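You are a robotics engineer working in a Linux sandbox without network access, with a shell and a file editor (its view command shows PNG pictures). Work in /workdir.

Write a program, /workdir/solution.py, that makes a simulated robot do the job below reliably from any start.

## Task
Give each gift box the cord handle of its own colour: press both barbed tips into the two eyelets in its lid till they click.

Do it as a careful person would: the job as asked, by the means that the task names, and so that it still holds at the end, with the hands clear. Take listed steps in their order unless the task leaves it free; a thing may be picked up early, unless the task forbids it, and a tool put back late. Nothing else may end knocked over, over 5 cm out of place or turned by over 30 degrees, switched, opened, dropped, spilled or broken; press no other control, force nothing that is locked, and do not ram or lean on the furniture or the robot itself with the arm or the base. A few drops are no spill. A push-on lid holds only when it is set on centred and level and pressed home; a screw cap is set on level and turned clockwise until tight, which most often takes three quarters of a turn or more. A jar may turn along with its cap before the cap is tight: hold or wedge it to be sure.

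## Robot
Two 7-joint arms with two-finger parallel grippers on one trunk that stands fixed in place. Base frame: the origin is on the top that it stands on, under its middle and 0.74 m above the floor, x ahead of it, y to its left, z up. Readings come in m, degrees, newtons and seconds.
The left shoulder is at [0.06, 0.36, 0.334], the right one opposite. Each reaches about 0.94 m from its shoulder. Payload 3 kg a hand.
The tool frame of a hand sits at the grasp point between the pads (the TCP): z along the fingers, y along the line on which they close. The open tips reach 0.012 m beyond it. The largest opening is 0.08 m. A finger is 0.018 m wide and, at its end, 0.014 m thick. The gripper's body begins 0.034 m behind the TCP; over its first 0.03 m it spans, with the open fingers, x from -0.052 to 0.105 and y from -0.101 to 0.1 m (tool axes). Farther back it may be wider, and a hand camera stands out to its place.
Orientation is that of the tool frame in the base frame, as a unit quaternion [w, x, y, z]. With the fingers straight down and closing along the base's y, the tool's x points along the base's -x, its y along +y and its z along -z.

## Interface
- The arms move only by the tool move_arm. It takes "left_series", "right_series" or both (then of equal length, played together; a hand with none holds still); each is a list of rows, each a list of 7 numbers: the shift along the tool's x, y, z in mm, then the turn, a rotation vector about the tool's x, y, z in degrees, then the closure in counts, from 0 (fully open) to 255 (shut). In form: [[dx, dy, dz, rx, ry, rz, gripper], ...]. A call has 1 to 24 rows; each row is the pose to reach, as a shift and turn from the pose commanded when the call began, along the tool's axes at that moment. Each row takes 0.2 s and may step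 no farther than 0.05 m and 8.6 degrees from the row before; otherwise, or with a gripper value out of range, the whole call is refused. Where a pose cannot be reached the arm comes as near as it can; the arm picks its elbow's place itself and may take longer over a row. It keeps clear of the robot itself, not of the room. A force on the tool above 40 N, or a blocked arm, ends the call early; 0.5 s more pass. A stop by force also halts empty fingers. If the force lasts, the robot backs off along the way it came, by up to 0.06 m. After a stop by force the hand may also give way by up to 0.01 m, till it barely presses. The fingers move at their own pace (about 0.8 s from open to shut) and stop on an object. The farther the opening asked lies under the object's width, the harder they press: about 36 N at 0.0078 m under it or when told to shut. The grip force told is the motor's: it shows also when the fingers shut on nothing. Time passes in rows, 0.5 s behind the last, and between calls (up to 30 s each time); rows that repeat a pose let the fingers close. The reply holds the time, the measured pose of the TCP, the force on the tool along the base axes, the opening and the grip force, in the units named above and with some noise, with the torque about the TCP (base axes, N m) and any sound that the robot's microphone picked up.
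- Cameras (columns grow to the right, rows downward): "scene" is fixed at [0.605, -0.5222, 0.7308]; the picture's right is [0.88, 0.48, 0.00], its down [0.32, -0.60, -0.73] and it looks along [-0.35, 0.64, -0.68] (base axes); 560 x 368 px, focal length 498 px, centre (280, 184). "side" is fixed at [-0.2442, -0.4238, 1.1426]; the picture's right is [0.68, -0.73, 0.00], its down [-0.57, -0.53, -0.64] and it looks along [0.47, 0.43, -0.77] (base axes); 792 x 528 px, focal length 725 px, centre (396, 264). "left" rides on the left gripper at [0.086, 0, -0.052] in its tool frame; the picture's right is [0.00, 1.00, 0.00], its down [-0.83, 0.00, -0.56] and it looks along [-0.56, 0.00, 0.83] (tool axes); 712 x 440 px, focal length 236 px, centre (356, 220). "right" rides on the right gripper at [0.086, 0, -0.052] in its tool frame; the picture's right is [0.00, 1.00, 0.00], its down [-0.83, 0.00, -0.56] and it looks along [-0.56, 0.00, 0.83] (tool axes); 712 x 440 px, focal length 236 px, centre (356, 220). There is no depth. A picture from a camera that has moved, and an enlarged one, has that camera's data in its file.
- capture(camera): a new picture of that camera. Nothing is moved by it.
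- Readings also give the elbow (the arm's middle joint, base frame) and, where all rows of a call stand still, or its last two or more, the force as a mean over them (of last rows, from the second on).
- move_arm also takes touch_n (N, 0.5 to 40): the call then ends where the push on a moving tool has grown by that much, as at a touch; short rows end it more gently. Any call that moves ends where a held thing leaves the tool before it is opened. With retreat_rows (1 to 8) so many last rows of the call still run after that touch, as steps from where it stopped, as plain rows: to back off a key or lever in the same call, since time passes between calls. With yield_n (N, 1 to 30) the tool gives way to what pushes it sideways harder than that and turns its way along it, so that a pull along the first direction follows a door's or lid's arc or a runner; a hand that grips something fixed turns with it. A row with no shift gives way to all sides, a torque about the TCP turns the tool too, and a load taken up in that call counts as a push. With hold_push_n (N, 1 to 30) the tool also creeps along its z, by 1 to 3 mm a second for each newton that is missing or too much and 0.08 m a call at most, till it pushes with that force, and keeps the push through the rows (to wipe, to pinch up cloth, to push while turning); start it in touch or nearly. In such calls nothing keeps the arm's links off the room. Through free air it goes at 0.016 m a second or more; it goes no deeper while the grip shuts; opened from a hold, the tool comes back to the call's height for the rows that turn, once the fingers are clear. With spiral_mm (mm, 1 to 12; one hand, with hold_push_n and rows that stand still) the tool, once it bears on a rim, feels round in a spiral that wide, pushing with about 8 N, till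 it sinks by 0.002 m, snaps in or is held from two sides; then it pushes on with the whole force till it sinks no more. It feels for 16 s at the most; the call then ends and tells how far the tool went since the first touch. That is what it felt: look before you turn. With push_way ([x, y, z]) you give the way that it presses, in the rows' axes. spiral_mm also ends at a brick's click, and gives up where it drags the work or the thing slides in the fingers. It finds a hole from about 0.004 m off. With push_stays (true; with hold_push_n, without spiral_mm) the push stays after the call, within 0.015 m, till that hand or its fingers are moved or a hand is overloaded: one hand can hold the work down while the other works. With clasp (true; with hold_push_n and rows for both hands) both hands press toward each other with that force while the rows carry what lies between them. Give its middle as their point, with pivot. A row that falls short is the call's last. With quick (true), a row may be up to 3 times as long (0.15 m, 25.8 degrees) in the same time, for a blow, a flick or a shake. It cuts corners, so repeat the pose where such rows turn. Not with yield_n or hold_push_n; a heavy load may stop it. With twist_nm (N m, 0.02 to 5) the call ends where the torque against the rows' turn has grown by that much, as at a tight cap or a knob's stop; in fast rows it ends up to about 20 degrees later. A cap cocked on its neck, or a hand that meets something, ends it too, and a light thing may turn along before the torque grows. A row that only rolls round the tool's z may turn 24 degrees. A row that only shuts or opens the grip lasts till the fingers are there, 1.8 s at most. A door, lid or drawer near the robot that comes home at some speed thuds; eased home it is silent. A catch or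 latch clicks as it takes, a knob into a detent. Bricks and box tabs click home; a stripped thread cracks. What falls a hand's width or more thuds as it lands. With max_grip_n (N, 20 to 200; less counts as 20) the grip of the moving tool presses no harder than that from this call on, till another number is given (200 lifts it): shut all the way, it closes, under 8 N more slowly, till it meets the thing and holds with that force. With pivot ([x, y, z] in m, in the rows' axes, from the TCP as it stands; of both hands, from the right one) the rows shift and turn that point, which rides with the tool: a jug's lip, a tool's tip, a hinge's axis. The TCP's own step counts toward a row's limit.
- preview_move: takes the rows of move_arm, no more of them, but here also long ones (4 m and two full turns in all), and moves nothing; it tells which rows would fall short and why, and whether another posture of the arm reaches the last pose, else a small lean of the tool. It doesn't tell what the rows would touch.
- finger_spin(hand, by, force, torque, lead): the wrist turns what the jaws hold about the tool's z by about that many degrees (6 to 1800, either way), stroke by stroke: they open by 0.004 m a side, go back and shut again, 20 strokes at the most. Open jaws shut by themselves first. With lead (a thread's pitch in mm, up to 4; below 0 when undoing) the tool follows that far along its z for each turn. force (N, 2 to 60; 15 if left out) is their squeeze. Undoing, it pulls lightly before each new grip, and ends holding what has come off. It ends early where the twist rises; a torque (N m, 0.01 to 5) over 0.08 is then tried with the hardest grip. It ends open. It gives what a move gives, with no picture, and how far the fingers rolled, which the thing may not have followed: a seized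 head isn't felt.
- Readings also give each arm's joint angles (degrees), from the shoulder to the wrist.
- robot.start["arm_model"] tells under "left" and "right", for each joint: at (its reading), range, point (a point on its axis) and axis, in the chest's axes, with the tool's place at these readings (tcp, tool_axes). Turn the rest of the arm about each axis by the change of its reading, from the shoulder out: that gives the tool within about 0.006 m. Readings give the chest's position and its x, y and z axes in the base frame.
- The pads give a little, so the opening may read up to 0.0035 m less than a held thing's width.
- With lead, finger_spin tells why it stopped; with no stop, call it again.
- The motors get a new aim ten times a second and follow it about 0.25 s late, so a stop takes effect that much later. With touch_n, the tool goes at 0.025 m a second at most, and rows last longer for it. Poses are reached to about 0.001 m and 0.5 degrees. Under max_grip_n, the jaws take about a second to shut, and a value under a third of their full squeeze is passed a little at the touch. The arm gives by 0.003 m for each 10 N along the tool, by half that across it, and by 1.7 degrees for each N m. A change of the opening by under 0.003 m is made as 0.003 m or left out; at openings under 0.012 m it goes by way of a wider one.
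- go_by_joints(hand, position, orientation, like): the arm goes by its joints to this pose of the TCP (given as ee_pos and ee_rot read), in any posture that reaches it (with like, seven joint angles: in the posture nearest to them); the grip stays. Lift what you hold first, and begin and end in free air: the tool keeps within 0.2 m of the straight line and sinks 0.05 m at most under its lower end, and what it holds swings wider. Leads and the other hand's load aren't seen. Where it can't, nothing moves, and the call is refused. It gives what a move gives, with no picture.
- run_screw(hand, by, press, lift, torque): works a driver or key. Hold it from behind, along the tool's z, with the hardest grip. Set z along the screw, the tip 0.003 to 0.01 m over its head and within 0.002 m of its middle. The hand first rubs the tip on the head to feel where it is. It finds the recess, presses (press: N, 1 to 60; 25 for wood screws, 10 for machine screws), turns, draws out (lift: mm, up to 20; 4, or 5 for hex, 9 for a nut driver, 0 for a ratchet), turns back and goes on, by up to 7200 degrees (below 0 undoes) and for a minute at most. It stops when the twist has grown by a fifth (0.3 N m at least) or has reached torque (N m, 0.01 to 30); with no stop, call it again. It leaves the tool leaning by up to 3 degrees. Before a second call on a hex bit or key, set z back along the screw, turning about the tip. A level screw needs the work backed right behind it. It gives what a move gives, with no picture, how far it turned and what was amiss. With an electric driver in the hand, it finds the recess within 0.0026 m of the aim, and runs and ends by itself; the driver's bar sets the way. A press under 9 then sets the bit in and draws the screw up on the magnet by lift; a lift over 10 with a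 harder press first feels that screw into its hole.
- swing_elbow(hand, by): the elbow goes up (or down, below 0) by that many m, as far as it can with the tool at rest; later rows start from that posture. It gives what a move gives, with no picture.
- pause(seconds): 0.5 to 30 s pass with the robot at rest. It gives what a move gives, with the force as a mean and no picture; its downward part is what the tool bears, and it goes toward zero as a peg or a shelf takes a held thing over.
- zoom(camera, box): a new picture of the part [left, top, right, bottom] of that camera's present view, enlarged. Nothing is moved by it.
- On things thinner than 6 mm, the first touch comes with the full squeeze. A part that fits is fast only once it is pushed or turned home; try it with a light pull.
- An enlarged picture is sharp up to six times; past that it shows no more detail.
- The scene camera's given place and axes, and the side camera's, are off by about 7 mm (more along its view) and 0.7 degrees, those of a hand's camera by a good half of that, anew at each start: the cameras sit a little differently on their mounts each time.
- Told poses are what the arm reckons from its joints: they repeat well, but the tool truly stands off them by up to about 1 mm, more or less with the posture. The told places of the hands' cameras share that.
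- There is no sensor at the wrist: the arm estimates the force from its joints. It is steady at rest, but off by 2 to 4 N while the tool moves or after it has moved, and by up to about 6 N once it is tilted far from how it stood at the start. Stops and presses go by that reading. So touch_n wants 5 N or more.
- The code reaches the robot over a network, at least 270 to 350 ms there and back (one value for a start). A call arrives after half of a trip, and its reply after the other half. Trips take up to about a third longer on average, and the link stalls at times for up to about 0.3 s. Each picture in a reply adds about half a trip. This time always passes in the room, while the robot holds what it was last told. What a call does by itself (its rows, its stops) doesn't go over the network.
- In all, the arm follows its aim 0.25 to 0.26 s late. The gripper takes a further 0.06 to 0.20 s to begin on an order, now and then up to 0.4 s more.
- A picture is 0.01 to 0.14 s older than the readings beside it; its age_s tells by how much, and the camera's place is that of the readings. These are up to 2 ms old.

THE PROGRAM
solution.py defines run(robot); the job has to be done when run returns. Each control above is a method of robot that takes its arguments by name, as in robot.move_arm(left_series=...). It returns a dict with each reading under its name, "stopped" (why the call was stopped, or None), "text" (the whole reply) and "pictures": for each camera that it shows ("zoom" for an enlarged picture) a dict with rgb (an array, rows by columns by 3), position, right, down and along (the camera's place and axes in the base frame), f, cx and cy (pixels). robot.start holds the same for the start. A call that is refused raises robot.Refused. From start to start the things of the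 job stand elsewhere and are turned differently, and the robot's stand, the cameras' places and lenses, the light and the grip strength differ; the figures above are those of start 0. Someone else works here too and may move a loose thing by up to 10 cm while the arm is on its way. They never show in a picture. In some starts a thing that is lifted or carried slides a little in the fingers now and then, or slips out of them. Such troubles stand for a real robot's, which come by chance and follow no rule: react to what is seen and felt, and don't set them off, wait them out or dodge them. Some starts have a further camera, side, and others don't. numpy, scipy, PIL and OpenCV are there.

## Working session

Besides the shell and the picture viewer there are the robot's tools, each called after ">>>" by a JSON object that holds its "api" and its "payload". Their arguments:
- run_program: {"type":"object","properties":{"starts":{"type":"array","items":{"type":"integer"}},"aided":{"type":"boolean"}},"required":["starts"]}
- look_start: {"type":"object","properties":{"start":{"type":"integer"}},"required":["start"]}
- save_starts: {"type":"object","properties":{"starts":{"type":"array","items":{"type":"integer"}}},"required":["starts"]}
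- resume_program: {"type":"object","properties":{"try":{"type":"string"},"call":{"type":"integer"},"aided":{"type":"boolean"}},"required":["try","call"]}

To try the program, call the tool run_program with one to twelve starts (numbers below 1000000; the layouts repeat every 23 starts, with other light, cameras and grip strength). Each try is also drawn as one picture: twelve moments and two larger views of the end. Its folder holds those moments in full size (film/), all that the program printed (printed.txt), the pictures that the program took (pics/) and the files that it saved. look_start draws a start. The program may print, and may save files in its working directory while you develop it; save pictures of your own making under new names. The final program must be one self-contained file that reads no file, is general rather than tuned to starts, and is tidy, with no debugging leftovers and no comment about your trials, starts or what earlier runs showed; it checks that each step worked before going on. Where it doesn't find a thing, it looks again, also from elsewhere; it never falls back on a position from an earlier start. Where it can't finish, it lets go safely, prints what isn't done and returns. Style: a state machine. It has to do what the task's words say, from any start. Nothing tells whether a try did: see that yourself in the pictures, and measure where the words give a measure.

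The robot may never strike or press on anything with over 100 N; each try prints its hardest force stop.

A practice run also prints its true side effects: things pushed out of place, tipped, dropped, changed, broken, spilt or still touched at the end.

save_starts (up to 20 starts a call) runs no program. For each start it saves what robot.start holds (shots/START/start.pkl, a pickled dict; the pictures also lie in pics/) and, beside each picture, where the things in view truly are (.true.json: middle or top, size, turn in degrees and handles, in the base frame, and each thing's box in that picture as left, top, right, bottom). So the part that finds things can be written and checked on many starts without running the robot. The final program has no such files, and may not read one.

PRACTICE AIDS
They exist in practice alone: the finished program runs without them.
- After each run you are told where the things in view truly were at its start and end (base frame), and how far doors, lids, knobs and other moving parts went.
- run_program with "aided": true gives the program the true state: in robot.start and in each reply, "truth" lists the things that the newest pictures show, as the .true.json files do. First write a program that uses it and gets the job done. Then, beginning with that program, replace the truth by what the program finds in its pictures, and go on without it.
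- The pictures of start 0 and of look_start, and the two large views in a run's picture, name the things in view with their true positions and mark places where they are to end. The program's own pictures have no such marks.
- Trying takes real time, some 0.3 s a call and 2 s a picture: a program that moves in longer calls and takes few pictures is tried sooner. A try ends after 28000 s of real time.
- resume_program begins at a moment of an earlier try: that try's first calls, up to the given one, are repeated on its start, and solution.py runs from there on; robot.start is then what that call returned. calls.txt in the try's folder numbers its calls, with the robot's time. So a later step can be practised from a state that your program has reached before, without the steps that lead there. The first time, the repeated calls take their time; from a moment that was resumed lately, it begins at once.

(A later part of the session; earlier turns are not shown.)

```bash
cd /workdir && ls && ls src dev && wc -l src/* && cat build.sh && cat src/a_head.py
```

```text
build.sh
dev
lg.sh
montage.py
mp.py
pics
runs
shots
solution.py
src
start0
dev:
bk.py
cal1.py
data.py
dbg.py
e1.py
e2.py
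e3.py
e4.py
e5.py
e6.py
e7.py
e8.py
g1.py
kin.py
kinc.py
lib0.py
mounts.pkl
outl.py
sh.py
t1.py
t2.py
t3.py
t4.py
t5.py
t6.py
t7.py
t8.py

src:
a_head.py
b_view.py
c_arm.py
d_world.py
e_job.py
  142 src/a_head.py
  252 src/b_view.py
  187 src/c_arm.py
  362 src/d_world.py
  367 src/e_job.py
 1310 total
#!/bin/bash
cd /workdir; cat src/a_head.py src/b_view.py src/c_arm.py src/d_world.py src/e_job.py > solution.py
if [ "$1" != final ]; then cat dev/dbg.py >> solution.py; fi
python -m py_compile solution.py && rm -rf __pycache__ && wc -l solution.py
"""Give each gift box the cord handle of its own colour.

A tip is taken off the table with leaning fingers, turned barb-down and pressed
into an eyelet till it clicks. While the first tip is carried to its box, the
second is laid out on the table where a hand can take it next.

Lengths are in m and angles in degrees. A hand pose is (x, y, z, heading, tilt).
"""
from dataclasses import dataclass, field, replace
from itertools import product

import cv2
import numpy as np
from scipy.ndimage import gaussian_filter1d, map_coordinates
from scipy.optimize import least_squares, minimize
from scipy.spatial.transform import Rotation

# The things.
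USUAL_BOXES = 3
BOX_HALF = np.array([0.060, 0.0375, 0.030])
LID_Z = 0.0605
EYELET_GAP = 0.072
EYELET_RADIUS = 0.0035
SLEEVE_LENGTH = 0.024
SLEEVE_RADIUS = 0.0063
BARB_LENGTH = 0.012
CORD_LENGTH = 0.21

# The hand.
CAMERA_AT = np.array([0.086, 0.0, -0.052])
CAMERA_AXES = np.array([[0.0, 1.0, 0.0], [-0.827, 0.0, -0.562], [-0.562, 0.0, 0.827]]).T
PARK_JOINTS = np.array([0.0, -40.0, 0.0, 100.0, 0.0, 120.0, 0.0])

# The method.
GRIP_BACK = 0.019
OPENING = 0.028
CARRY_Z = 0.34
LAY_OUT = 0.165
HOVER = 0.028
SLANTS = (42.0, 47.0, 35.0)
PRESS_HEADINGS = np.arange(-120.0, 121.0, 10.0)
# How far out from the eyelet, how high and how much more upright the hand is while the second tip lands.
LAY_OUT_PATH = ((0.175, 0.32, 35), (0.175, 0.245, 30), (0.12, 0.17, 15), (0.06, 0.125, 5))
# Camera places for a view of the table; distance, heading and tilt for views of the eyelets.
VIEWPOINTS = ((0.30, 0.0, 0.50), (0.24, 0.2, 0.40), (0.24, -0.2, 0.40), (0.42, 0.15, 0.42), (0.42, -0.15, 0.42))
CALIBRATION_VIEWS = ((0.2, 0.0, 15.0), (0.27, 55.0, -15.0), (0.2, 0.0, -25.0), (0.27, -55.0, -15.0))
# Where to feel for an eyelet: ahead of and to the left of where it was seen.
SEARCH = np.array([(0, 0), (-1, 0), (1, 0), (-2, 0), (2, 0), (-0.5, 0.8), (0.5, -0.8), (0.5, 0.8), (-0.5, -0.8)]) * 0.0024
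DETOUR_COST = 5.5
PATIENCE = 12

UP = np.array([0.0, 0.0, 1.0])
LEVEL = np.array([1.0, 1.0, 0.0])


# ---------------------------------------------------------------- geometry

def heading(angle):
    """Level unit vector(s) at this angle from the base's x."""
    a = np.radians(angle)
    return np.stack([np.cos(a), np.sin(a), np.zeros_like(a)], -1)


def bearing(vector):
    return float(np.degrees(np.arctan2(vector[1], vector[0])))


def wrap(angle):
    return (angle + 180.0) % 360.0 - 180.0


def lean(angle, tilt):
    """Tool axes with the fingers leaning from straight down toward a heading, the camera behind them."""
    ahead, side = heading(angle), heading(np.add(angle, 90.0))
    t = np.radians(tilt)[..., None]
    x = -np.cos(t) * ahead - np.sin(t) * UP
    z = np.sin(t) * ahead - np.cos(t) * UP
    return np.stack([x, np.broadcast_to(side, x.shape), z], -1)


def frames(poses):
    poses = np.asarray(poses, float)
    return poses[..., :3], lean(poses[..., 3], poses[..., 4])


def pose_with(tool_point, place, angle, tilt):
    """The pose that brings a point of the tool frame to a place."""
    return np.r_[place - lean(angle, tilt) @ tool_point, angle, tilt]


def raised(pose, by):
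    return pose + np.r_[0.0, 0.0, by, 0.0, 0.0]


def at_height(pose, z):
    return raised(pose, z - pose[2])


def backed_off(pose):
    """The pose drawn back along the fingers and a little up."""
    return pose + np.r_[0.025 * UP - 0.06 * lean(*pose[3:])[:, 2], 0.0, 0.0]


def looking_at(target, distance, angle, tilt):
    """The pose that has the target in the middle of the hand camera's picture."""
    return pose_with(CAMERA_AT + distance * CAMERA_AXES[:, 2], target, angle, tilt)


def block_distance(points, centre, angle, half):
    axes = np.array([heading(angle), heading(angle + 90.0), UP]).T
    out = np.abs((points - centre) @ axes) - half
    return np.linalg.norm(np.maximum(out, 0.0), axis=-1) + np.minimum(out.max(-1), 0.0)


def rod_distance(points, start, end, radius):
    start, way = np.asarray(start, float), np.subtract(end, start)
    share = np.clip((points - start) @ way / (way @ way), 0.0, 1.0)
    return np.linalg.norm(points - start - share[..., None] * way, axis=-1) - radius


def block_skin(low, high, spacing=21.0):
    """Points all over a block's faces, as spheres of no radius."""
    ticks = [np.linspace(a, b, int(np.ceil((b - a) / spacing)) + 1) for a, b in zip(low, high)]
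    grid = np.array(list(product(*ticks)))
    skin = grid[((grid == low) | (grid == high)).any(1)]
    return np.c_[skin, np.zeros(len(skin))]


def hand_spheres():
    """The hand, its camera and the wrist as (x, y, z, radius) in the tool frame; the fingers are apart."""
    body = [block_skin((-17, -102, -60), (17, 102, -34)), block_skin((-28, -102, -110), (28, 102, -70)),
            block_skin((-52, -17, -83), (-30, 17, -45)), block_skin((75, -14, -84), (110, 14, -49)),
            [(x, 0, -105 + 0.4 * x, 8) for x in (40, 55, 70)],
            [(0, 0, z, 48) for z in (-130, -165, -200, -235)],
            [(0, y, -145, 25) for y in (-70, 70)]]
    gap = OPENING * 500
    fingers = [(x, side * (gap + y), z, 0) for x in (-9, 9) for side in (-1, 1)
               for y, z in ((0, 12), (14, 12), (14, -6), (26, -24))]
    return np.vstack(body) / 1000, np.array(fingers) / 1000


HAND_BODY, HAND_FINGERS = hand_spheres()
```

```bash
cd /workdir && cat src/b_view.py
```

```text
# ---------------------------------------------------------------- pictures

class View:
    """A picture with its camera; the mount is the camera's shift and turn from its told place."""

    def __init__(self, picture, mount):
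        self.picture = picture
        self.rgb = picture["rgb"]
        self.focal, self.middle = picture["f"], np.array([picture["cx"], picture["cy"]])
        told = np.array([picture["right"], picture["down"], picture["along"]]).T
        self.origin = picture["position"] + told @ mount[:3]
        self.axes = told @ Rotation.from_rotvec(mount[3:]).as_matrix()

    def pixels(self, points):
        """Array coordinates (column, row) of points."""
        seen = (points - self.origin) @ self.axes
        return self.middle - 0.5 + self.focal * seen[..., :2] / np.maximum(seen[..., 2:], 1e-3)

    def rays(self, pixels):
        flat = (pixels + 0.5 - self.middle) / self.focal
        rays = np.concatenate([flat, np.ones_like(flat[..., :1])], -1) @ self.axes.T
        return rays / np.linalg.norm(rays, axis=-1, keepdims=True)

    def on_level(self, pixels, z):
        rays = self.rays(np.asarray(pixels, float))
        return self.origin + rays * ((z - self.origin[2]) / np.minimum(rays[..., 2:], -1e-3))

    def sample(self, points):
        """The colours seen at a grid of points; black where the picture doesn't reach."""
        where = self.pixels(points).astype(np.float32)
        return cv2.remap(self.rgb, where[..., 0], where[..., 1], cv2.INTER_LINEAR)


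class Flat:
    """What a view shows of a level square, redrawn as seen from straight above."""

    def __init__(self, view, middle, reach, step):
        ticks = np.arange(-reach, reach + step / 2, step)
        self.step = step
        self.points = middle + np.stack([*np.meshgrid(ticks, ticks, indexing="ij"), np.zeros((len(ticks),) * 2)], -1)
        self.rgb = view.sample(self.points).astype(np.float32)

    def cells(self, points):
        return (points - self.points[0, 0])[..., :2] / self.step

    def at(self, layer, points):
        return map_coordinates(layer, np.moveaxis(self.cells(points), -1, 0), order=1)

    def disc(self, radius):
        size = int(radius / self.step)
        return (np.hypot(*np.mgrid[-size:size + 1, -size:size + 1]) <= radius / self.step).astype(np.uint8)

    def blur(self, layer, sigma):
        return cv2.GaussianBlur(layer.astype(np.float32), (0, 0), sigma / self.step)

    def outline(self, points):
        """The cells inside the convex hull of points."""
        hull = cv2.convexHull(np.round(16 * self.cells(points)[:, ::-1]).clip(-1e6, 1e6).astype(np.int32))
        return cv2.fillConvexPoly(np.zeros(self.rgb.shape[:2], np.uint8), hull, 1, shift=4) > 0

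    def joins(self, mask, one, other):
        """Whether two points lie on the same piece of a mask."""
        pieces = cv2.connectedComponents(mask.astype(np.uint8))[1]
        rows, columns = self.cells(np.array([one, other])).astype(int).clip(0, len(pieces) - 1).T
        return len(set(pieces[rows, columns])) == 1

    def blobs(self, mask, radius):
        """The mask's parts that are thick enough to hold a disc."""
        count, labels = cv2.connectedComponents(cv2.morphologyEx(mask.astype(np.uint8), cv2.MORPH_OPEN,
                                                                 self.disc(radius)))
        return [labels == label for label in range(1, count)]


def colour_plane(rgb):
    """Each colour as a complex number: its angle is the hue and its size the saturation."""
    rgb = rgb.astype(np.float32)
    return rgb @ np.exp(2j * np.pi / 3 * np.arange(3)).astype(np.complex64) / (rgb.max(-1) + 10)


def tint(rgb, hue):
    """How much each colour is of this hue, from 0 to 1."""
    colour = colour_plane(rgb) * np.complex64(np.exp(-1j * np.radians(hue)))
    return np.clip((colour.real - 1.1 * np.abs(colour.imag)) / 0.4, 0.0, 1.0)


def vivid_hues(view):
    """The hues of the strongly coloured things in a view."""
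    colour = colour_plane(cv2.blur(view.rgb, (3, 3)))
    counts = np.histogram(np.angle(colour[np.abs(colour) > 0.4], deg=True), 360, (-180, 180))[0]
    counts = gaussian_filter1d(counts.astype(float), 5.0, mode="wrap")
    tallest = np.max([np.roll(counts, shift) for shift in range(-25, 26)], 0)
    return np.flatnonzero((counts == tallest) & (counts > 0.03 * counts.max())) - 179.5


def polish(score, start, steps):
    """The nearby arguments that give the highest score, and that score."""
    simplex = np.vstack([np.zeros(len(steps)), np.eye(len(steps))])
    best = minimize(lambda change: -score(start + change * steps), simplex[0], method="Nelder-Mead",
                    options={"initial_simplex": simplex, "xatol": 0.03, "fatol": 1e-3})
    return start + best.x * steps, -best.fun


def find_eyelet(view, near, reach):
    """The middle of the pale or dark dot on a lid within reach of a place, or None."""
    flat = Flat(view, near, reach + 0.009, 0.0004)
    chroma = flat.blur(flat.rgb.max(-1) - flat.rgb.min(-1), 0.0005)
    lid = np.median(chroma)
    if lid < 15:
        return None
    lack = np.clip(1 - chroma / lid, 0.0, 1.0)
    dot = flat.disc(0.8 * EYELET_RADIUS)
    round_it = heading(np.arange(0.0, 360.0, 30.0)) * 0.007
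    inside = cv2.filter2D(lack, -1, dot / dot.sum())
    within = np.linalg.norm(flat.points - near, axis=-1) < reach
    places = flat.points[within]
    contrast = inside[within] - np.sort(flat.at(lack, places[:, None] + round_it), 1)[:, -2]
    if contrast.max() < 0.2:
        return None
    middle = places[contrast.argmax()]
    level = 0.4 * flat.at(inside, middle[None])[0]
    for _ in range(3):
        weight = np.clip(lack - level, 0.0, level) * (np.linalg.norm(flat.points - middle, axis=-1) < 0.0058)
        middle = np.average(flat.points.reshape(-1, 3), 0, weight.ravel() + 1e-9)
    return middle


def find_box(view, hue, farthest):
    """The box of this hue by its outline, no farther ahead than given, or None."""
    flat = Flat(view, np.array([0.35, 0.0, LID_Z]), 0.52, 0.004)
    found = []
    for blob in flat.blobs(tint(flat.rgb, hue) > 0.5, 0.016):
        if not 0.6 < blob.sum() * flat.step ** 2 / (4 * BOX_HALF[0] * BOX_HALF[1]) < 3.5:
            continue
        middle = flat.points[blob].mean(0)
        if middle[0] > farthest:
            continue
        near = Flat(view, middle, 0.13, 0.0015)
        parts = near.blobs(tint(near.rgb, hue) > 0.5, 0.004)
        if not parts:
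            continue
        shape = max(parts, key=np.sum)

        def match(values):
            corners = Box(hue, np.r_[values[:2], LID_Z], values[2]).corners()
            lid, whole = near.outline(corners[1::2]), near.outline(view.on_level(view.pixels(corners), LID_Z))
            return ((shape & lid).sum() - (shape & ~whole).sum()) / lid.sum()

        first = max((np.r_[middle[:2], angle] for angle in range(0, 180, 15)), key=match)
        found.append(polish(match, first, np.array([0.008, 0.008, 8.0])))
    values, score = max(found, key=lambda fit: fit[1], default=(None, 0.0))
    return Box(hue, np.r_[values[:2], LID_Z], values[2]) if score > 0.85 else None


def settle_on_eyelets(view, box, reach=0.008):
    """Move a box onto those of its empty eyelets that the view shows, and tell how many they are."""
    seen = {which: find_eyelet(view, box.eyelet(which), reach) for which in (0, 1) if not box.seated[which]}
    seen = {which: place for which, place in seen.items() if place is not None}
    if len(seen) == 2:
        if abs(np.linalg.norm(seen[1] - seen[0]) - EYELET_GAP) > 0.004:
            return 0
        box.angle = bearing(seen[1] - seen[0])
    if seen:
        box.middle = box.middle + np.mean([place - box.eyelet(which) for which, place in seen.items()], 0)
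    return len(seen)


def patch(along, across):
    return np.array(list(product(along, across))) / 1000


SLEEVE_SPOTS = patch(np.arange(-18.5, 0, 3.4), (-4.5, -1.5, 1.5, 4.5))
BESIDE_SPOTS = patch(np.arange(-17.0, 0, 3.0), (-8.5, 8.5))
AHEAD_SPOTS = patch((1.5, 4.0), (-4.5, -1.5, 1.5, 4.5))
BARB_SPOTS = patch((3.0, 5.0, 7.0, 9.0), (-1.0, 1.0))
BESIDE_BARB_SPOTS = patch((4.0, 8.0), (-7.0, 7.0))
CORD_SPOTS = patch((-25.0, -28.0), (0.0,))


def find_tips(view, box, boxes, middle, reach, step):
    """The flat-lying tips of a box's colour in a square of the table, and the places that their cord covers."""
    flat = Flat(view, np.r_[middle[:2], SLEEVE_RADIUS], reach, step)
    colour = tint(flat.rgb, box.hue)
    for other in boxes:
        hidden = flat.outline(view.on_level(view.pixels(other.corners()), SLEEVE_RADIUS))
        colour[cv2.dilate(hidden.astype(np.uint8), flat.disc(0.003)) > 0] = 0.0
    for blob in flat.blobs(colour > 0.5, 0.012):
        colour[cv2.dilate(blob.astype(np.uint8), flat.disc(0.006)) > 0] = 0.0
    soft, light = flat.blur(colour, 0.0007), flat.blur(np.log(flat.rgb.min(-1) + 10), 0.0007)

    def marks(values):
        axes = np.array([heading(values[2]), heading(values[2] + 90.0)])

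        def mean(layer, spots):
            return flat.at(layer, np.r_[values[:2], 0.0] + spots @ axes).mean()

        barb = np.clip(mean(light, BARB_SPOTS) - mean(light, BESIDE_BARB_SPOTS), -0.3, 0.6)
        return (mean(soft, SLEEVE_SPOTS), mean(soft, BESIDE_SPOTS), mean(soft, AHEAD_SPOTS),
                barb, mean(soft, CORD_SPOTS))

    def match(values):
        return np.dot(marks(values), (1.0, -0.6, -0.45, 0.4, 0.1))

    found = []
    for blob in flat.blobs(colour > 0.5, 0.004):
        places = flat.points[blob][:, :2]
        spread = np.linalg.eigh(np.cov(places.T))[1][:, 1]
        order = places[np.argsort(places @ spread)]
        parts = np.array_split(order, int(np.clip(len(order) * step ** 2 / 0.00016, 1, 6)))
        for part in parts:
            first = max((np.r_[part.mean(0) + 0.011 * heading(angle)[:2], angle] for angle in range(0, 360, 15)),
                        key=match)
            found.append(polish(match, first, np.array([0.002, 0.002, 8.0])))
    tips = []
    for values, score in sorted(found, key=lambda fit: -fit[1]):
        tip = Tip(box, np.r_[values[:2], SLEEVE_RADIUS], wrap(values[2]), score)
        if score > 0.68 and marks(values)[3] > 0.08 and all(tip.is_apart_from(other) for other in tips):
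            tips.append(tip)
    if len(tips) > 1:
        any_colour = np.max([tint(flat.rgb, other.hue) for other in boxes], 0)
        ends = tips[0].middle, tips[1].middle
        tips[0].covered = tips[1].covered = flat.joins(any_colour > 0.15, *ends) and not flat.joins(colour > 0.15, *ends)
    return tips, flat.points[colour > 0.35]


def fit_mount(views, eyelets):
    """The camera's shift and turn that make these views agree on the eyelets, or None if they show too few."""
    sightings = []
    for view in views:
        seen = {k: find_eyelet(view, eyelet, 0.018) for k, eyelet in enumerate(eyelets)}
        seen = {k: view.pixels(place) for k, place in seen.items() if place is not None}
        if seen:
            sightings.append((view.picture, list(seen), np.array(list(seen.values()))))
    if len(sightings) < 4:
        return None

    def misses(values):
        mount, places = values[:6], values[6:].reshape(-1, 2)
        parts = [(View(picture, mount).on_level(pixels, LID_Z)[:, :2] - places[which]).ravel() / 0.0003
                 for picture, which, pixels in sightings]
        return np.concatenate(parts + [mount / np.repeat([0.004, 0.008], 3), (places - eyelets[:, :2]).ravel() / 0.02])

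    values = np.r_[np.zeros(6), eyelets[:, :2].ravel()]
    for scale in (10.0, 1.0):
        fit = least_squares(misses, values, loss="cauchy", f_scale=scale, x_scale=0.001)
        values = fit.x
    return values[:6] if np.median(np.abs(fit.fun)) < 2.0 else None


def fit_hold(view, place, turn, hold):
    return None
```

```bash
cd /workdir && cat src/c_arm.py
```

```text
# ---------------------------------------------------------------- the arms

class Chain:
    """An arm's kinematics, for many postures at once."""

    def __init__(self, model, chest):
        self.rest = np.array(model["at"])
        self.low, self.high = np.array(model["range"]).T
        self.points = np.array(model["point"]) + chest
        self.axes = np.array([axis / np.linalg.norm(axis) for axis in np.array(model["axis"])])
        self.cross = np.array([np.cross(np.eye(3), axis) for axis in self.axes])
        self.tcp = np.array(model["tcp"]) + chest
        self.tool = np.array(model["tool_axes"]).T

    def forward(self, joints):
        """The tool's places and axes, and each joint's point and axis."""
        count = len(joints)
        turn, shift = np.tile(np.eye(3), (count, 1, 1)), np.zeros((count, 3))
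        points, axes = np.zeros((count, 7, 3)), np.zeros((count, 7, 3))
        angles = np.radians(joints - self.rest)[..., None, None]
        for i, cross in enumerate(self.cross):
            points[:, i], axes[:, i] = turn @ self.points[i] + shift, turn @ self.axes[i]
            turn = turn @ (np.eye(3) + np.sin(angles[:, i]) * cross + (1 - np.cos(angles[:, i])) * (cross @ cross))
            shift = points[:, i] - turn @ self.points[i]
        return turn @ self.tcp + shift, turn @ self.tool, points, axes

    def seeds(self, place, turn):
        """First guesses for each tool pose, with the elbow and the wrist in several postures."""
        postures = np.array([(-0.8 * elbow, 30, elbow, 130, wrist, 30, 0)
                             for elbow in (35, 0, -35) for wrist in (-110, 0, 110)], float)
        joints = np.tile(postures, (len(place), 1))
        place, turn = np.repeat(place, len(postures), 0), np.repeat(turn, len(postures), 0)
        reach = place - self.points[0]
        joints[:, 0] += np.degrees(np.arctan2(reach[:, 1], reach[:, 0])) * self.axes[0, 2]
        _, tool, _, axes = self.forward(joints)
        rest = tool.transpose(0, 2, 1) @ turn
        roll = np.arctan2(rest[:, 1, 0] - rest[:, 0, 1], rest[:, 0, 0] + rest[:, 1, 1])
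        joints[:, 6] += np.degrees(roll) * np.sign((axes[:, 6] * tool[:, :, 2]).sum(1))
        return joints, len(postures)

    def solve(self, place, turn, joints, fresh=False, lever=0.3):
        """Joint angles near the given ones, and how far inside their ranges they are (below 0: no solution).

        A fresh posture also uses the elbow's freedom to get away from the joints' limits.
        The lever weighs the tool's turn against its place.
        """
        middle, span = (self.low + self.high) / 2, (self.high - self.low) / 2
        for left in range(26 if fresh else 7, 0, -1):
            at, tool, points, axes = self.forward(joints)
            error = np.c_[place - at, lever * Rotation.from_matrix(turn @ tool.transpose(0, 2, 1)).as_rotvec()]
            slope = np.concatenate([np.cross(axes, at[:, None] - points), lever * axes], 2)
            wish = np.zeros_like(joints)
            if fresh:
                joints = middle + wrap(joints - middle)
            if fresh and left > 4:
                wish = np.radians(np.sign(middle - joints) * np.clip(np.abs(joints - middle) - span + 45, 0, 45)) / 2
                wish[:, 2] -= np.radians(joints[:, 2]) / 25
            error_left = error - np.einsum("nj,njk->nk", wish, slope)
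            inner = slope.transpose(0, 2, 1) @ slope + 1e-4 * np.eye(6)
            step = wish + (slope @ np.linalg.solve(inner, error_left[..., None]))[..., 0]
            joints = joints + np.degrees(step * np.minimum(1.0, 0.5 / (np.abs(step).max(1, keepdims=True) + 1e-9)))
        margin = (span - np.abs(joints - middle)).min(1)
        return joints, np.where(np.linalg.norm(error, axis=1) < 0.002, margin, -99.0)

    def link_spheres(self, joints):
        """The elbow, the forearm and the wrist as spheres' middles."""
        points, axes = self.forward(joints)[2:]
        share = np.linspace(0.0, 1.0, 6)[:, None]
        elbow, across = points[:, 3, None], 0.05 * axes[:, 3, None]
        forearm = elbow * (1 - share) + points[:, 5, None] * share
        return np.concatenate([elbow + across, elbow - across, forearm, points[:, 6, None]], 1)

    def parked_line(self):
        """A line through the parked arm, from its foot to its hand."""
        place, _, points, _ = self.forward(PARK_JOINTS[None])
        return [points[0, 0] * LEVEL, points[0, 0], points[0, 2], points[0, 5], place[0] + 0.05 * UP]


class Arm:
    """One arm: its readings, its moves and its camera."""

    def __init__(self, robot, side):
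        self.robot, self.side = robot, side
        self.chain = Chain(robot.start["arm_model"][side], np.array(robot.start["chest position"]))
        self.neighbour = [point * [1, -1, 1] for point in self.chain.parked_line()]
        self.reply = robot.start
        self.closure = 0.0
        self.mount = np.zeros(6)
        self.parked = False
        lens = robot.start["pictures"][side]
        self.focal, self.picture_size = lens["f"], np.array(lens["rgb"].shape[1::-1])

    def read(self, name):
        return np.array(self.reply[f"{self.side}_{name}"], float)

    @property
    def place(self):
        return self.read("ee_pos")

    @property
    def turn(self):
        return Rotation.from_quat(np.roll(self.read("ee_rot"), -1)).as_matrix()

    @property
    def joints(self):
        return self.read("joint angles")

    @property
    def pose(self):
        turn = self.turn
        angle = bearing(turn[:, 1]) - 90.0
        return np.r_[self.place, angle, np.degrees(np.arctan2(turn[:, 2] @ heading(angle), -turn[2, 2]))]

    def send(self, rows, **options):
        self.reply = self.robot.move_arm(**{f"{self.side}_series": rows}, **options)
        return not self.reply["stopped"]

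    def row(self, origin, place, turn):
        shift = origin[1].T @ (place - origin[0]) * 1000
        spin = Rotation.from_matrix(origin[1].T @ turn).as_rotvec(degrees=True)
        return [*map(float, shift), *map(float, spin), self.closure]

    def steps(self, poses, stride, swing):
        """Tool frames from here through the poses, no more than a stride and a swing apart."""
        steps = [(self.place, self.turn)]
        for place, turn in zip(*frames(poses)):
            last_place, last_turn = steps[-1]
            spin = Rotation.from_matrix(last_turn.T @ turn).as_rotvec(degrees=True)
            count = int(max(np.linalg.norm(place - last_place) / stride, np.linalg.norm(spin) / swing)) + 1
            steps += [(last_place + (place - last_place) * share,
                       last_turn @ Rotation.from_rotvec(spin * share, degrees=True).as_matrix())
                      for share in np.arange(1, count + 1) / count]
        return steps

    def reaches(self, poses):
        """Whether the robot expects to get through these poses from its present posture."""
        steps = self.steps(poses, 0.25, 30.0)
        rows = [self.row(steps[0], *step) for step in steps[1:25]]
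        return "short" not in self.robot.preview_move(**{f"{self.side}_series": rows})["text"]

    def follow(self, poses, stride=0.035, **options):
        """Go through the poses in straight lines; tell whether the last one was reached."""
        steps = self.steps(poses, stride, 7.5)
        for first in range(0, len(steps) - 1, 22):
            if not self.send([self.row(steps[first], *step) for step in steps[first + 1:first + 23]], **options):
                return False
        return self.is_at(*steps[-1])

    def is_at(self, place, turn):
        off = Rotation.from_matrix(self.turn.T @ turn).magnitude()
        return np.linalg.norm(self.place - place) < 0.005 and np.degrees(off) < 3.0

    def nudge(self, shift, **options):
        """Shift the commanded pose by a short step in base axes."""
        row = self.row((np.zeros(3), self.turn), np.asarray(shift, float), self.turn)
        return self.send([row, row], **options)

    def set_opening(self, width):
        self.closure = float(255 * (1 - width / 0.08))

    def grip(self, width):
        self.set_opening(width)
        self.send([[0, 0, 0, 0, 0, 0, self.closure]] * 3)

    def swing_to(self, joints):
        """Go to a posture by the joints; tell whether that worked."""
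        place, turn = (part[0] for part in self.chain.forward(joints[None])[:2])
        quaternion = np.roll(Rotation.from_matrix(turn).as_quat(), 1)
        try:
            self.reply = self.robot.go_by_joints(hand=self.side, position=place.tolist(),
                                                 orientation=quaternion.tolist(), like=joints.tolist())
        except self.robot.Refused:
            return False
        return self.is_at(place, turn)

    def look(self, target=None, radius=None):
        """A picture from the hand's camera: all of it, or enlarged about a target."""
        if target is None:
            return View(self.robot.capture(camera=self.side)["pictures"][self.side], self.mount)
        seen = CAMERA_AXES.T @ (self.turn.T @ (target - self.place) - CAMERA_AT)
        depth, size = max(seen[2], 0.02), self.picture_size
        half = size / size[1] * np.clip(self.focal * radius / depth, size[1] / 12, size[1] / 2)
        middle = np.clip(size / 2 + self.focal * seen[:2] / depth, half, size - half)
        box = np.round(np.r_[middle - half, middle + half]).astype(int).tolist()
        return View(self.robot.zoom(camera=self.side, box=box)["pictures"]["zoom"], self.mount)
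```

```bash
cd /workdir && cat src/d_world.py
```

```text
# ---------------------------------------------------------------- the table and what is on it

@dataclass(eq=False)
class Box:
    hue: float
    middle: np.ndarray
    angle: float
    seated: list = field(default_factory=lambda: [False, False])
    mishaps: int = 0

    @property
    def empty(self):
        return [which for which in (0, 1) if not self.seated[which]]

    @property
    def anchor(self):
        """Where the cord leaves the tip that is in, or None."""
        return self.eyelet(self.seated.index(True)) + SLEEVE_LENGTH * UP if any(self.seated) else None

    def eyelet(self, which):
        return self.middle + (which - 0.5) * EYELET_GAP * heading(self.angle)

    def corners(self):
        axes = np.array([heading(self.angle), heading(self.angle + 90.0), UP])
        return self.middle * [1, 1, 0.5] + (np.array(list(product((-1, 1), repeat=3))) * BOX_HALF) @ axes


@dataclass(eq=False)
class Tip:
    """A tip that lies flat: the middle of its sleeve's front face and its barb's heading.

    It is covered when another handle lies across its cord.
    """
    box: Box
    front: np.ndarray
    angle: float
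    score: float = 0.0
    covered: bool = False

    @property
    def middle(self):
        return self.front - SLEEVE_LENGTH / 2 * heading(self.angle)

    def is_apart_from(self, other):
        return np.linalg.norm(self.middle - other.middle) > 0.011


@dataclass(eq=False)
class Hold:
    """A tip in the fingers: its nose in the tool frame, and its slant from the tool's x toward the tool's z."""
    nose: np.ndarray
    slant: float

    @classmethod
    def of(cls, tip, place, turn):
        axis = heading(tip.angle) @ turn
        nose = (tip.front + BARB_LENGTH * heading(tip.angle) - place) @ turn
        return cls(nose * [1, 0, 1], bearing(axis[::2]))

    @property
    def axis(self):
        return heading(self.slant)[[0, 2, 1]]

    @property
    def is_fit_to_press(self):
        """Whether the tip slants so that the hand can set it upright, and stands out far enough."""
        return 27.0 < self.slant < 62.0 and self.nose @ self.axis > 0.026

    def upright(self, place, angle):
        """The hand's pose that has the nose at a place, pointing down."""
        return pose_with(self.nose, place, angle, 90.0 - self.slant)


class World:
    """What the arms have to keep clear of."""

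    def __init__(self):
        self.boxes = []
        self.tips = []
        self.cords = {}
        self.chart_foot = 0.52

    def distance(self, points, arm=None):
        """From points to the nearest thing on the table or round it; for an arm, the other arm is one of them."""
        x, y, z = np.moveaxis(points, -1, 0)
        behind = x - self.chart_foot
        gaps = [np.maximum(0.486 * z - 0.874 * behind, z - 0.235), 0.19 - behind, 0.56 - np.abs(y),
                rod_distance(points, (0, 0, 0), (0, 0, 0.04), 0.06),
                block_distance(points, (-0.015, 0, 0.1), 0.0, (0.1, 0.035, 0.02)),
                rod_distance(points, (0, 0, 0.1), (-0.17, 0, 0.8), 0.03)]
        if arm is not None:
            gaps += [rod_distance(points, *ends, 0.125) for ends in zip(arm.neighbour, arm.neighbour[1:])]
        for box in self.boxes:
            gaps.append(block_distance(points, box.middle * [1, 1, 0.5], box.angle, BOX_HALF))
            gaps += [rod_distance(points, box.eyelet(which), box.eyelet(which) + 0.02 * UP, 0.007)
                     for which in (0, 1) if box.seated[which]]
        return np.min(gaps, 0)

    def hand_cost(self, arm, place, turn):
        """How tight it is for the hand at each tool pose; infinite where it would touch."""
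        body = place[:, None] + HAND_BODY[:, :3] @ turn.transpose(0, 2, 1)
        fingers = place[:, None] + HAND_FINGERS[:, :3] @ turn.transpose(0, 2, 1)
        room = (np.minimum(self.distance(body, arm), body[..., 2] + 0.004) - HAND_BODY[:, 3]).min(1)
        return 2 * squeeze(room, 0.005, 0.025) + squeeze(self.distance(fingers).min(1), 0.001, 0.004)

    def clutter(self, start, end, radius, but=None):
        """How much of the handles, bar one box's, lies near a line on the table: from 0 to 1."""
        points = np.vstack([np.zeros((0, 3))] + [cord for box, cord in self.cords.items() if box is not but])
        return min((rod_distance(points * LEVEL, start * LEVEL, end * LEVEL, radius) < 0).sum() / (2500 * radius), 1.0)

    def arm_cost(self, arm, joints):
        links = arm.chain.link_spheres(joints)
        return squeeze(np.minimum(self.distance(links, arm), links[..., 2]).min(1) - 0.065, 0.005, 0.05)


def squeeze(room, least, ample):
    """A cost that is nothing with ample room, 1 with the least, and infinite below that."""
    return np.where(room < least, np.inf, np.clip((ample - room) / (ample - least), 0.0, 1.0) ** 2)


# ---------------------------------------------------------------- planning

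@dataclass(eq=False)
class Plan:
    """Poses for a hand to follow, with the arm's posture at each."""
    cost: float
    arm: Arm
    poses: np.ndarray
    joints: np.ndarray
    about: object = None

    def is_like(self, other):
        off = np.abs(self.poses[-1] - other.poses[-1])
        return self.arm is other.arm and off[:3].max() < 0.03 and np.abs(wrap(off[3:])).max() < 12.0


def easiest(plans):
    return sorted((plan for plan in plans if np.isfinite(plan.cost)), key=lambda plan: plan.cost)


def rate(world, arm, options, key=0):
    """Plans for those options (path, cost of its own, what it is about) that the arm can follow, easiest first.

    The postures are chosen at the pose numbered key.
    """
    if not options:
        return []
    paths = np.array([option[0] for option in options], float)
    order = sorted(range(paths.shape[1]), key=lambda k: abs(k - key))
    place, turn = frames(paths)
    tight = np.zeros(len(paths))
    for k in order:
        free = np.isfinite(tight)
        tight[free] = np.maximum(tight[free], world.hand_cost(arm, place[free, k], turn[free, k]))
    index = np.flatnonzero(np.isfinite(tight))
    if not len(index):
        return []
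    first, count = arm.chain.seeds(place[index, key], turn[index, key])
    index = np.repeat(index, count)
    joints, strain = np.zeros((len(index), len(order), 7)), np.zeros(len(index))
    for k in order:
        guess = first if k == key else joints[:, k + np.sign(key - k)]
        joints[:, k], margin = arm.chain.solve(place[index, k], turn[index, k], guess, fresh=k == key)
        strain = np.maximum(strain, squeeze(margin, 3.0, 22.0) + world.arm_cost(arm, joints[:, k]))
        keep = np.isfinite(strain)
        index, joints, strain = index[keep], joints[keep], strain[keep]
        if not len(index):
            return []
    total = tight[index] + strain + (joints[:, key, 2] / 150.0) ** 2
    best = {(index[i], *np.round(joints[i, key, 4:] / 90.0)): i for i in np.argsort(-total)}
    return easiest(Plan(total[i] + options[n][1], arm, paths[n], joints[i], options[n][2])
                   for (n, *_), i in best.items())


def routes(world, arm, start, goal, anchor=None):
    """(cost, postures to go through) for the ways from one posture to another, easiest first.

    With an anchor the hand holds a cord that is fast there, so it stays near it and turns little.
    """
    ends, turns = arm.chain.forward(np.array([start, goal]))[:2]
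    cramped = np.isinf(world.hand_cost(arm, ends[:1], turns[:1]) + world.arm_cost(arm, start[None]))[0]
    ways = [[goal]]
    if anchor is None:
        ways += [[(start + goal) / 2 + [swing, -lift, 0, -lift / 2, 0, 0, 0], goal]
                 for lift, swing in product((15, 30), (0, -25, 25))] + [[PARK_JOINTS, goal]]
    for count in (1, 2, 3):
        share = np.arange(1, count + 1)[:, None] / (count + 1)
        places = ends[0] + (ends[1] - ends[0]) * share + 0.02 * UP
        joints, margin = arm.chain.solve(places, turns[0], start + (goal - start) * share, lever=0.0)
        if margin.min() > 2.0:
            ways.append([*joints, goal])

    def cost(way):
        stops = [start, *way]
        joints = np.vstack([np.linspace(a, b, 24 // len(way) + 2)[1:] for a, b in zip(stops, stops[1:])])
        place, turn = arm.chain.forward(joints)[:2]
        tight = world.hand_cost(arm, place, turn) + world.arm_cost(arm, joints)
        escape = np.argmax(np.isfinite(tight)) if cramped else 0
        total = tight[escape:].max() + 0.5 * escape + 30 * max(ends[:, 2].min() - 0.02 - place[:, 2].min(), 0.0) + 0.1 * len(way)
        if anchor is not None:
            swing = Rotation.from_matrix(turn[:-1].transpose(0, 2, 1) @ turn[1:]).magnitude().sum()
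            total += squeeze(CORD_LENGTH - np.linalg.norm(place - anchor, axis=1).max(), 0.025, 0.05)
            total += (np.degrees(swing) / 180.0) ** 4
        return float(total)

    return sorted((way for way in zip(map(cost, ways), ways) if np.isfinite(way[0])), key=lambda way: way[0])


def effort(start, goal):
    return float((((goal - start) / 250.0) ** 2).sum())


def reached_from(world, start, plans, anchor=None, count=6):
    """The easiest of the plans when the way to them from a posture is counted in."""
    plans = easiest(replace(plan, cost=plan.cost + effort(start, plan.joints[0])) for plan in plans)[:count]
    for plan in plans:
        ways = routes(world, plan.arm, start, plan.joints[0], anchor)
        plan.cost += ways[0][0] if ways else np.inf
    return easiest(plans)


def grasp_pose(tip, angle, tilt):
    """The pose that has the sleeve between the pads and the fingers' lowest edge just off the table."""
    slope = np.radians(abs(tilt))
    place = tip.front - GRIP_BACK * heading(tip.angle)
    return np.r_[place[:2], 0.001 + 0.012 * np.cos(slope) + 0.009 * np.sin(slope), angle, tilt]


def way_down(grasp, box):
    """Straight down to a grasp, from as high as the tip can be lifted again."""
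    return [at_height(grasp, 0.14 if any(box.seated) else CARRY_Z), raised(grasp, 0.11), raised(grasp, 0.035), grasp]


def way_in(hold, eyelet, angle):
    """From over the eyelet to the seat, and away along the fingers."""
    seat = hold.upright(eyelet - BARB_LENGTH * UP, angle)
    return [hold.upright(eyelet + HOVER * UP, angle), seat, backed_off(seat)]


def blocked_fingers(world, tip):
    """How much lies where the open fingers come down beside a tip."""
    place, side = tip.front - GRIP_BACK * heading(tip.angle), heading(tip.angle + 90.0)
    return sum(world.clutter(place + sign * 0.019 * side, place + sign * 0.024 * side, 0.008) for sign in (-1, 1))


def usual_hold(slant):
    """How a tip sits in fingers that took it leaning toward its barb."""
    tip = Tip(None, SLEEVE_RADIUS * UP, 0.0)
    return Hold.of(tip, *frames(grasp_pose(tip, 180.0, -slant)))


def plan_takes(world, arm, tips, slant):
    """Plans for taking any of these tips with the fingers leaning toward the barb."""
    cost = ((slant - SLANTS[0]) / 15.0) ** 2
    return rate(world, arm, [(way_down(grasp_pose(tip, tip.angle + 180.0, -slant), tip.box), cost, tip)
                             for tip in tips], key=3)


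def plan_any_take(world, arm, tip):
    """Plans for taking a tip in whatever way there is room for, to lay it down better."""
    options = [(way_down(grasp_pose(tip, tip.angle + turn, tilt), tip.box), (tilt / 60.0) ** 2, tip)
               for turn, tilt in product((0.0, 180.0), (-42, -28, -14, 0, 14, 24))]
    return rate(world, arm, options, key=3)


def plan_last_eyelet(world, arm, hold, box):
    """Plans for pressing a held tip into the eyelet that is left."""
    which, = box.empty
    eyelet = box.eyelet(which)
    to_first = bearing(box.middle - eyelet)
    options = [([hold.upright(eyelet + 0.08 * UP, angle)] + way_in(hold, eyelet, angle),
                float(abs(wrap(angle + 180.0 - to_first)) < 25.0), which) for angle in PRESS_HEADINGS]
    return rate(world, arm, options, key=2)


def plan_first_eyelet(world, arm, hold, box, ways_out):
    """Plans for letting the hanging tip down on the table and going on from there to an eyelet."""
    options = []
    for (which, out, cost), angle in product(ways_out, PRESS_HEADINGS):
        last = way_in(hold, box.eyelet(which), angle)
        hover = last[0]
        path = [np.r_[hover[:2] + far * heading(out)[:2], z, angle, hover[4] - upright]
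                for far, z, upright in LAY_OUT_PATH]
        options.append((path + last, cost, which))
    return rate(world, arm, options, key=len(LAY_OUT_PATH) + 1)


def tethered_costs(world, arms, tips):
    """For places where the second tip of a box might lie: how hard it would be to take it and press it in."""
    costs = dict.fromkeys(tips, np.inf)
    for arm in arms:
        presses = plan_last_eyelet(world, arm, usual_hold(SLANTS[0]), tips[0].box)
        for take, press in product(plan_takes(world, arm, tips, SLANTS[0]), presses):
            twist = (wrap(press.poses[0, 3] - take.poses[0, 3]) / 130.0) ** 4
            cost = take.cost + press.cost + effort(take.joints[0], press.joints[0]) + twist
            costs[take.about] = min(costs[take.about], cost)
    return costs


def lay_outs(world, arms, box):
    """For a box without tips: (eyelet, heading from it, cost) for each good way to lay out the second tip."""
    found = []
    for which in (0, 1):
        eyelet = box.eyelet(which)
        tips = [Tip(box, (eyelet + LAY_OUT * heading(out)) * LEVEL + SLEEVE_RADIUS * UP, out)
                for out in range(60, 301, 15)]
        box.seated[which] = True
        costs = np.minimum(list(tethered_costs(world, arms, tips).values()), 8.0)
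        box.seated[which] = False
        for tip, cost in zip(tips, np.convolve(np.r_[8.0, costs, 8.0], (0.2, 0.6, 0.2), "valid")):
            along = heading(tip.angle)
            mess = world.clutter(tip.front - 0.05 * along, tip.front + 0.02 * along, 0.04, but=box)
            if world.distance(tip.middle) > 0.04:
                found.append((which, tip.angle, 0.6 * cost + 1.5 * mess))
    return sorted(found, key=lambda way: way[2])[:8]


def plan_handle(world, arms, box, tips):
    """Plans for taking one of these tips so that the same hand can press it in, with that counted in."""
    ways_out = None if any(box.seated) else lay_outs(world, arms, box)
    plans = []
    for arm, slant in product(arms, SLANTS):
        takes = plan_takes(world, arm, tips, slant)
        if takes and any(box.seated):
            presses = plan_last_eyelet(world, arm, usual_hold(slant), box)
            for take in takes[:2]:
                onward = reached_from(world, take.joints[0], presses, box.anchor, 4)
                plans += [replace(take, cost=take.cost + press.cost) for press in onward[:1]]
        elif takes:
            for press in plan_first_eyelet(world, arm, usual_hold(slant), box, ways_out)[:1]:
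                plans += [replace(take, cost=take.cost + press.cost) for take in takes]
    return easiest(plans)


def plan_lay_down(world, arms, arm, hold, box):
    """Plans for laying the held tip where it can be taken and pressed in."""
    if any(box.seated):
        spots = [(box.anchor + far * heading(out), out + turn) for far, out, turn in
                 [*product((LAY_OUT,), range(75, 286, 15), (-60, -30, 0, 30, 60)),
                  *product((0.11,), range(90, 271, 30), (135, 180, 225))]]
    else:
        spots = [(np.array([x, y, 0.0]), angle) for x, y, angle in
                 product((0.17, 0.23, 0.29), np.arange(-0.3, 0.31, 0.075), range(0, 360, 45))]
    tips = [Tip(box, place * LEVEL + SLEEVE_RADIUS * UP, angle) for place, angle in spots]
    if any(box.seated):
        costs = tethered_costs(world, arms, tips)
    else:
        each = [{take.about: take.cost for take in plan_takes(world, other, tips, SLANTS[0])[::-1]} for other in arms]
        costs = {tip: np.mean([one.get(tip, 4.0) for one in each]) for tip in tips}
    backward = hold.axis[0] < 0
    tilt = np.clip(-wrap(hold.slant - 180.0 * backward), -46.0, 24.0)
    options = []
    for tip in tips:
        along = heading(tip.angle)
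        end = pose_with(hold.nose, tip.front + BARB_LENGTH * along, tip.angle + 180.0 * (not backward), tilt)
        end[2] = max(end[2], grasp_pose(tip, 0.0, tilt)[2]) + 0.001
        mess = world.clutter(tip.front - 0.05 * along, tip.front, 0.04, but=box)
        if np.isfinite(costs[tip]):
            options.append(([at_height(end, 0.12), raised(end, 0.035), end], costs[tip] + 2.0 * mess, tip))
    return rate(world, arm, sorted(options, key=lambda option: option[1])[:60], key=2)
```

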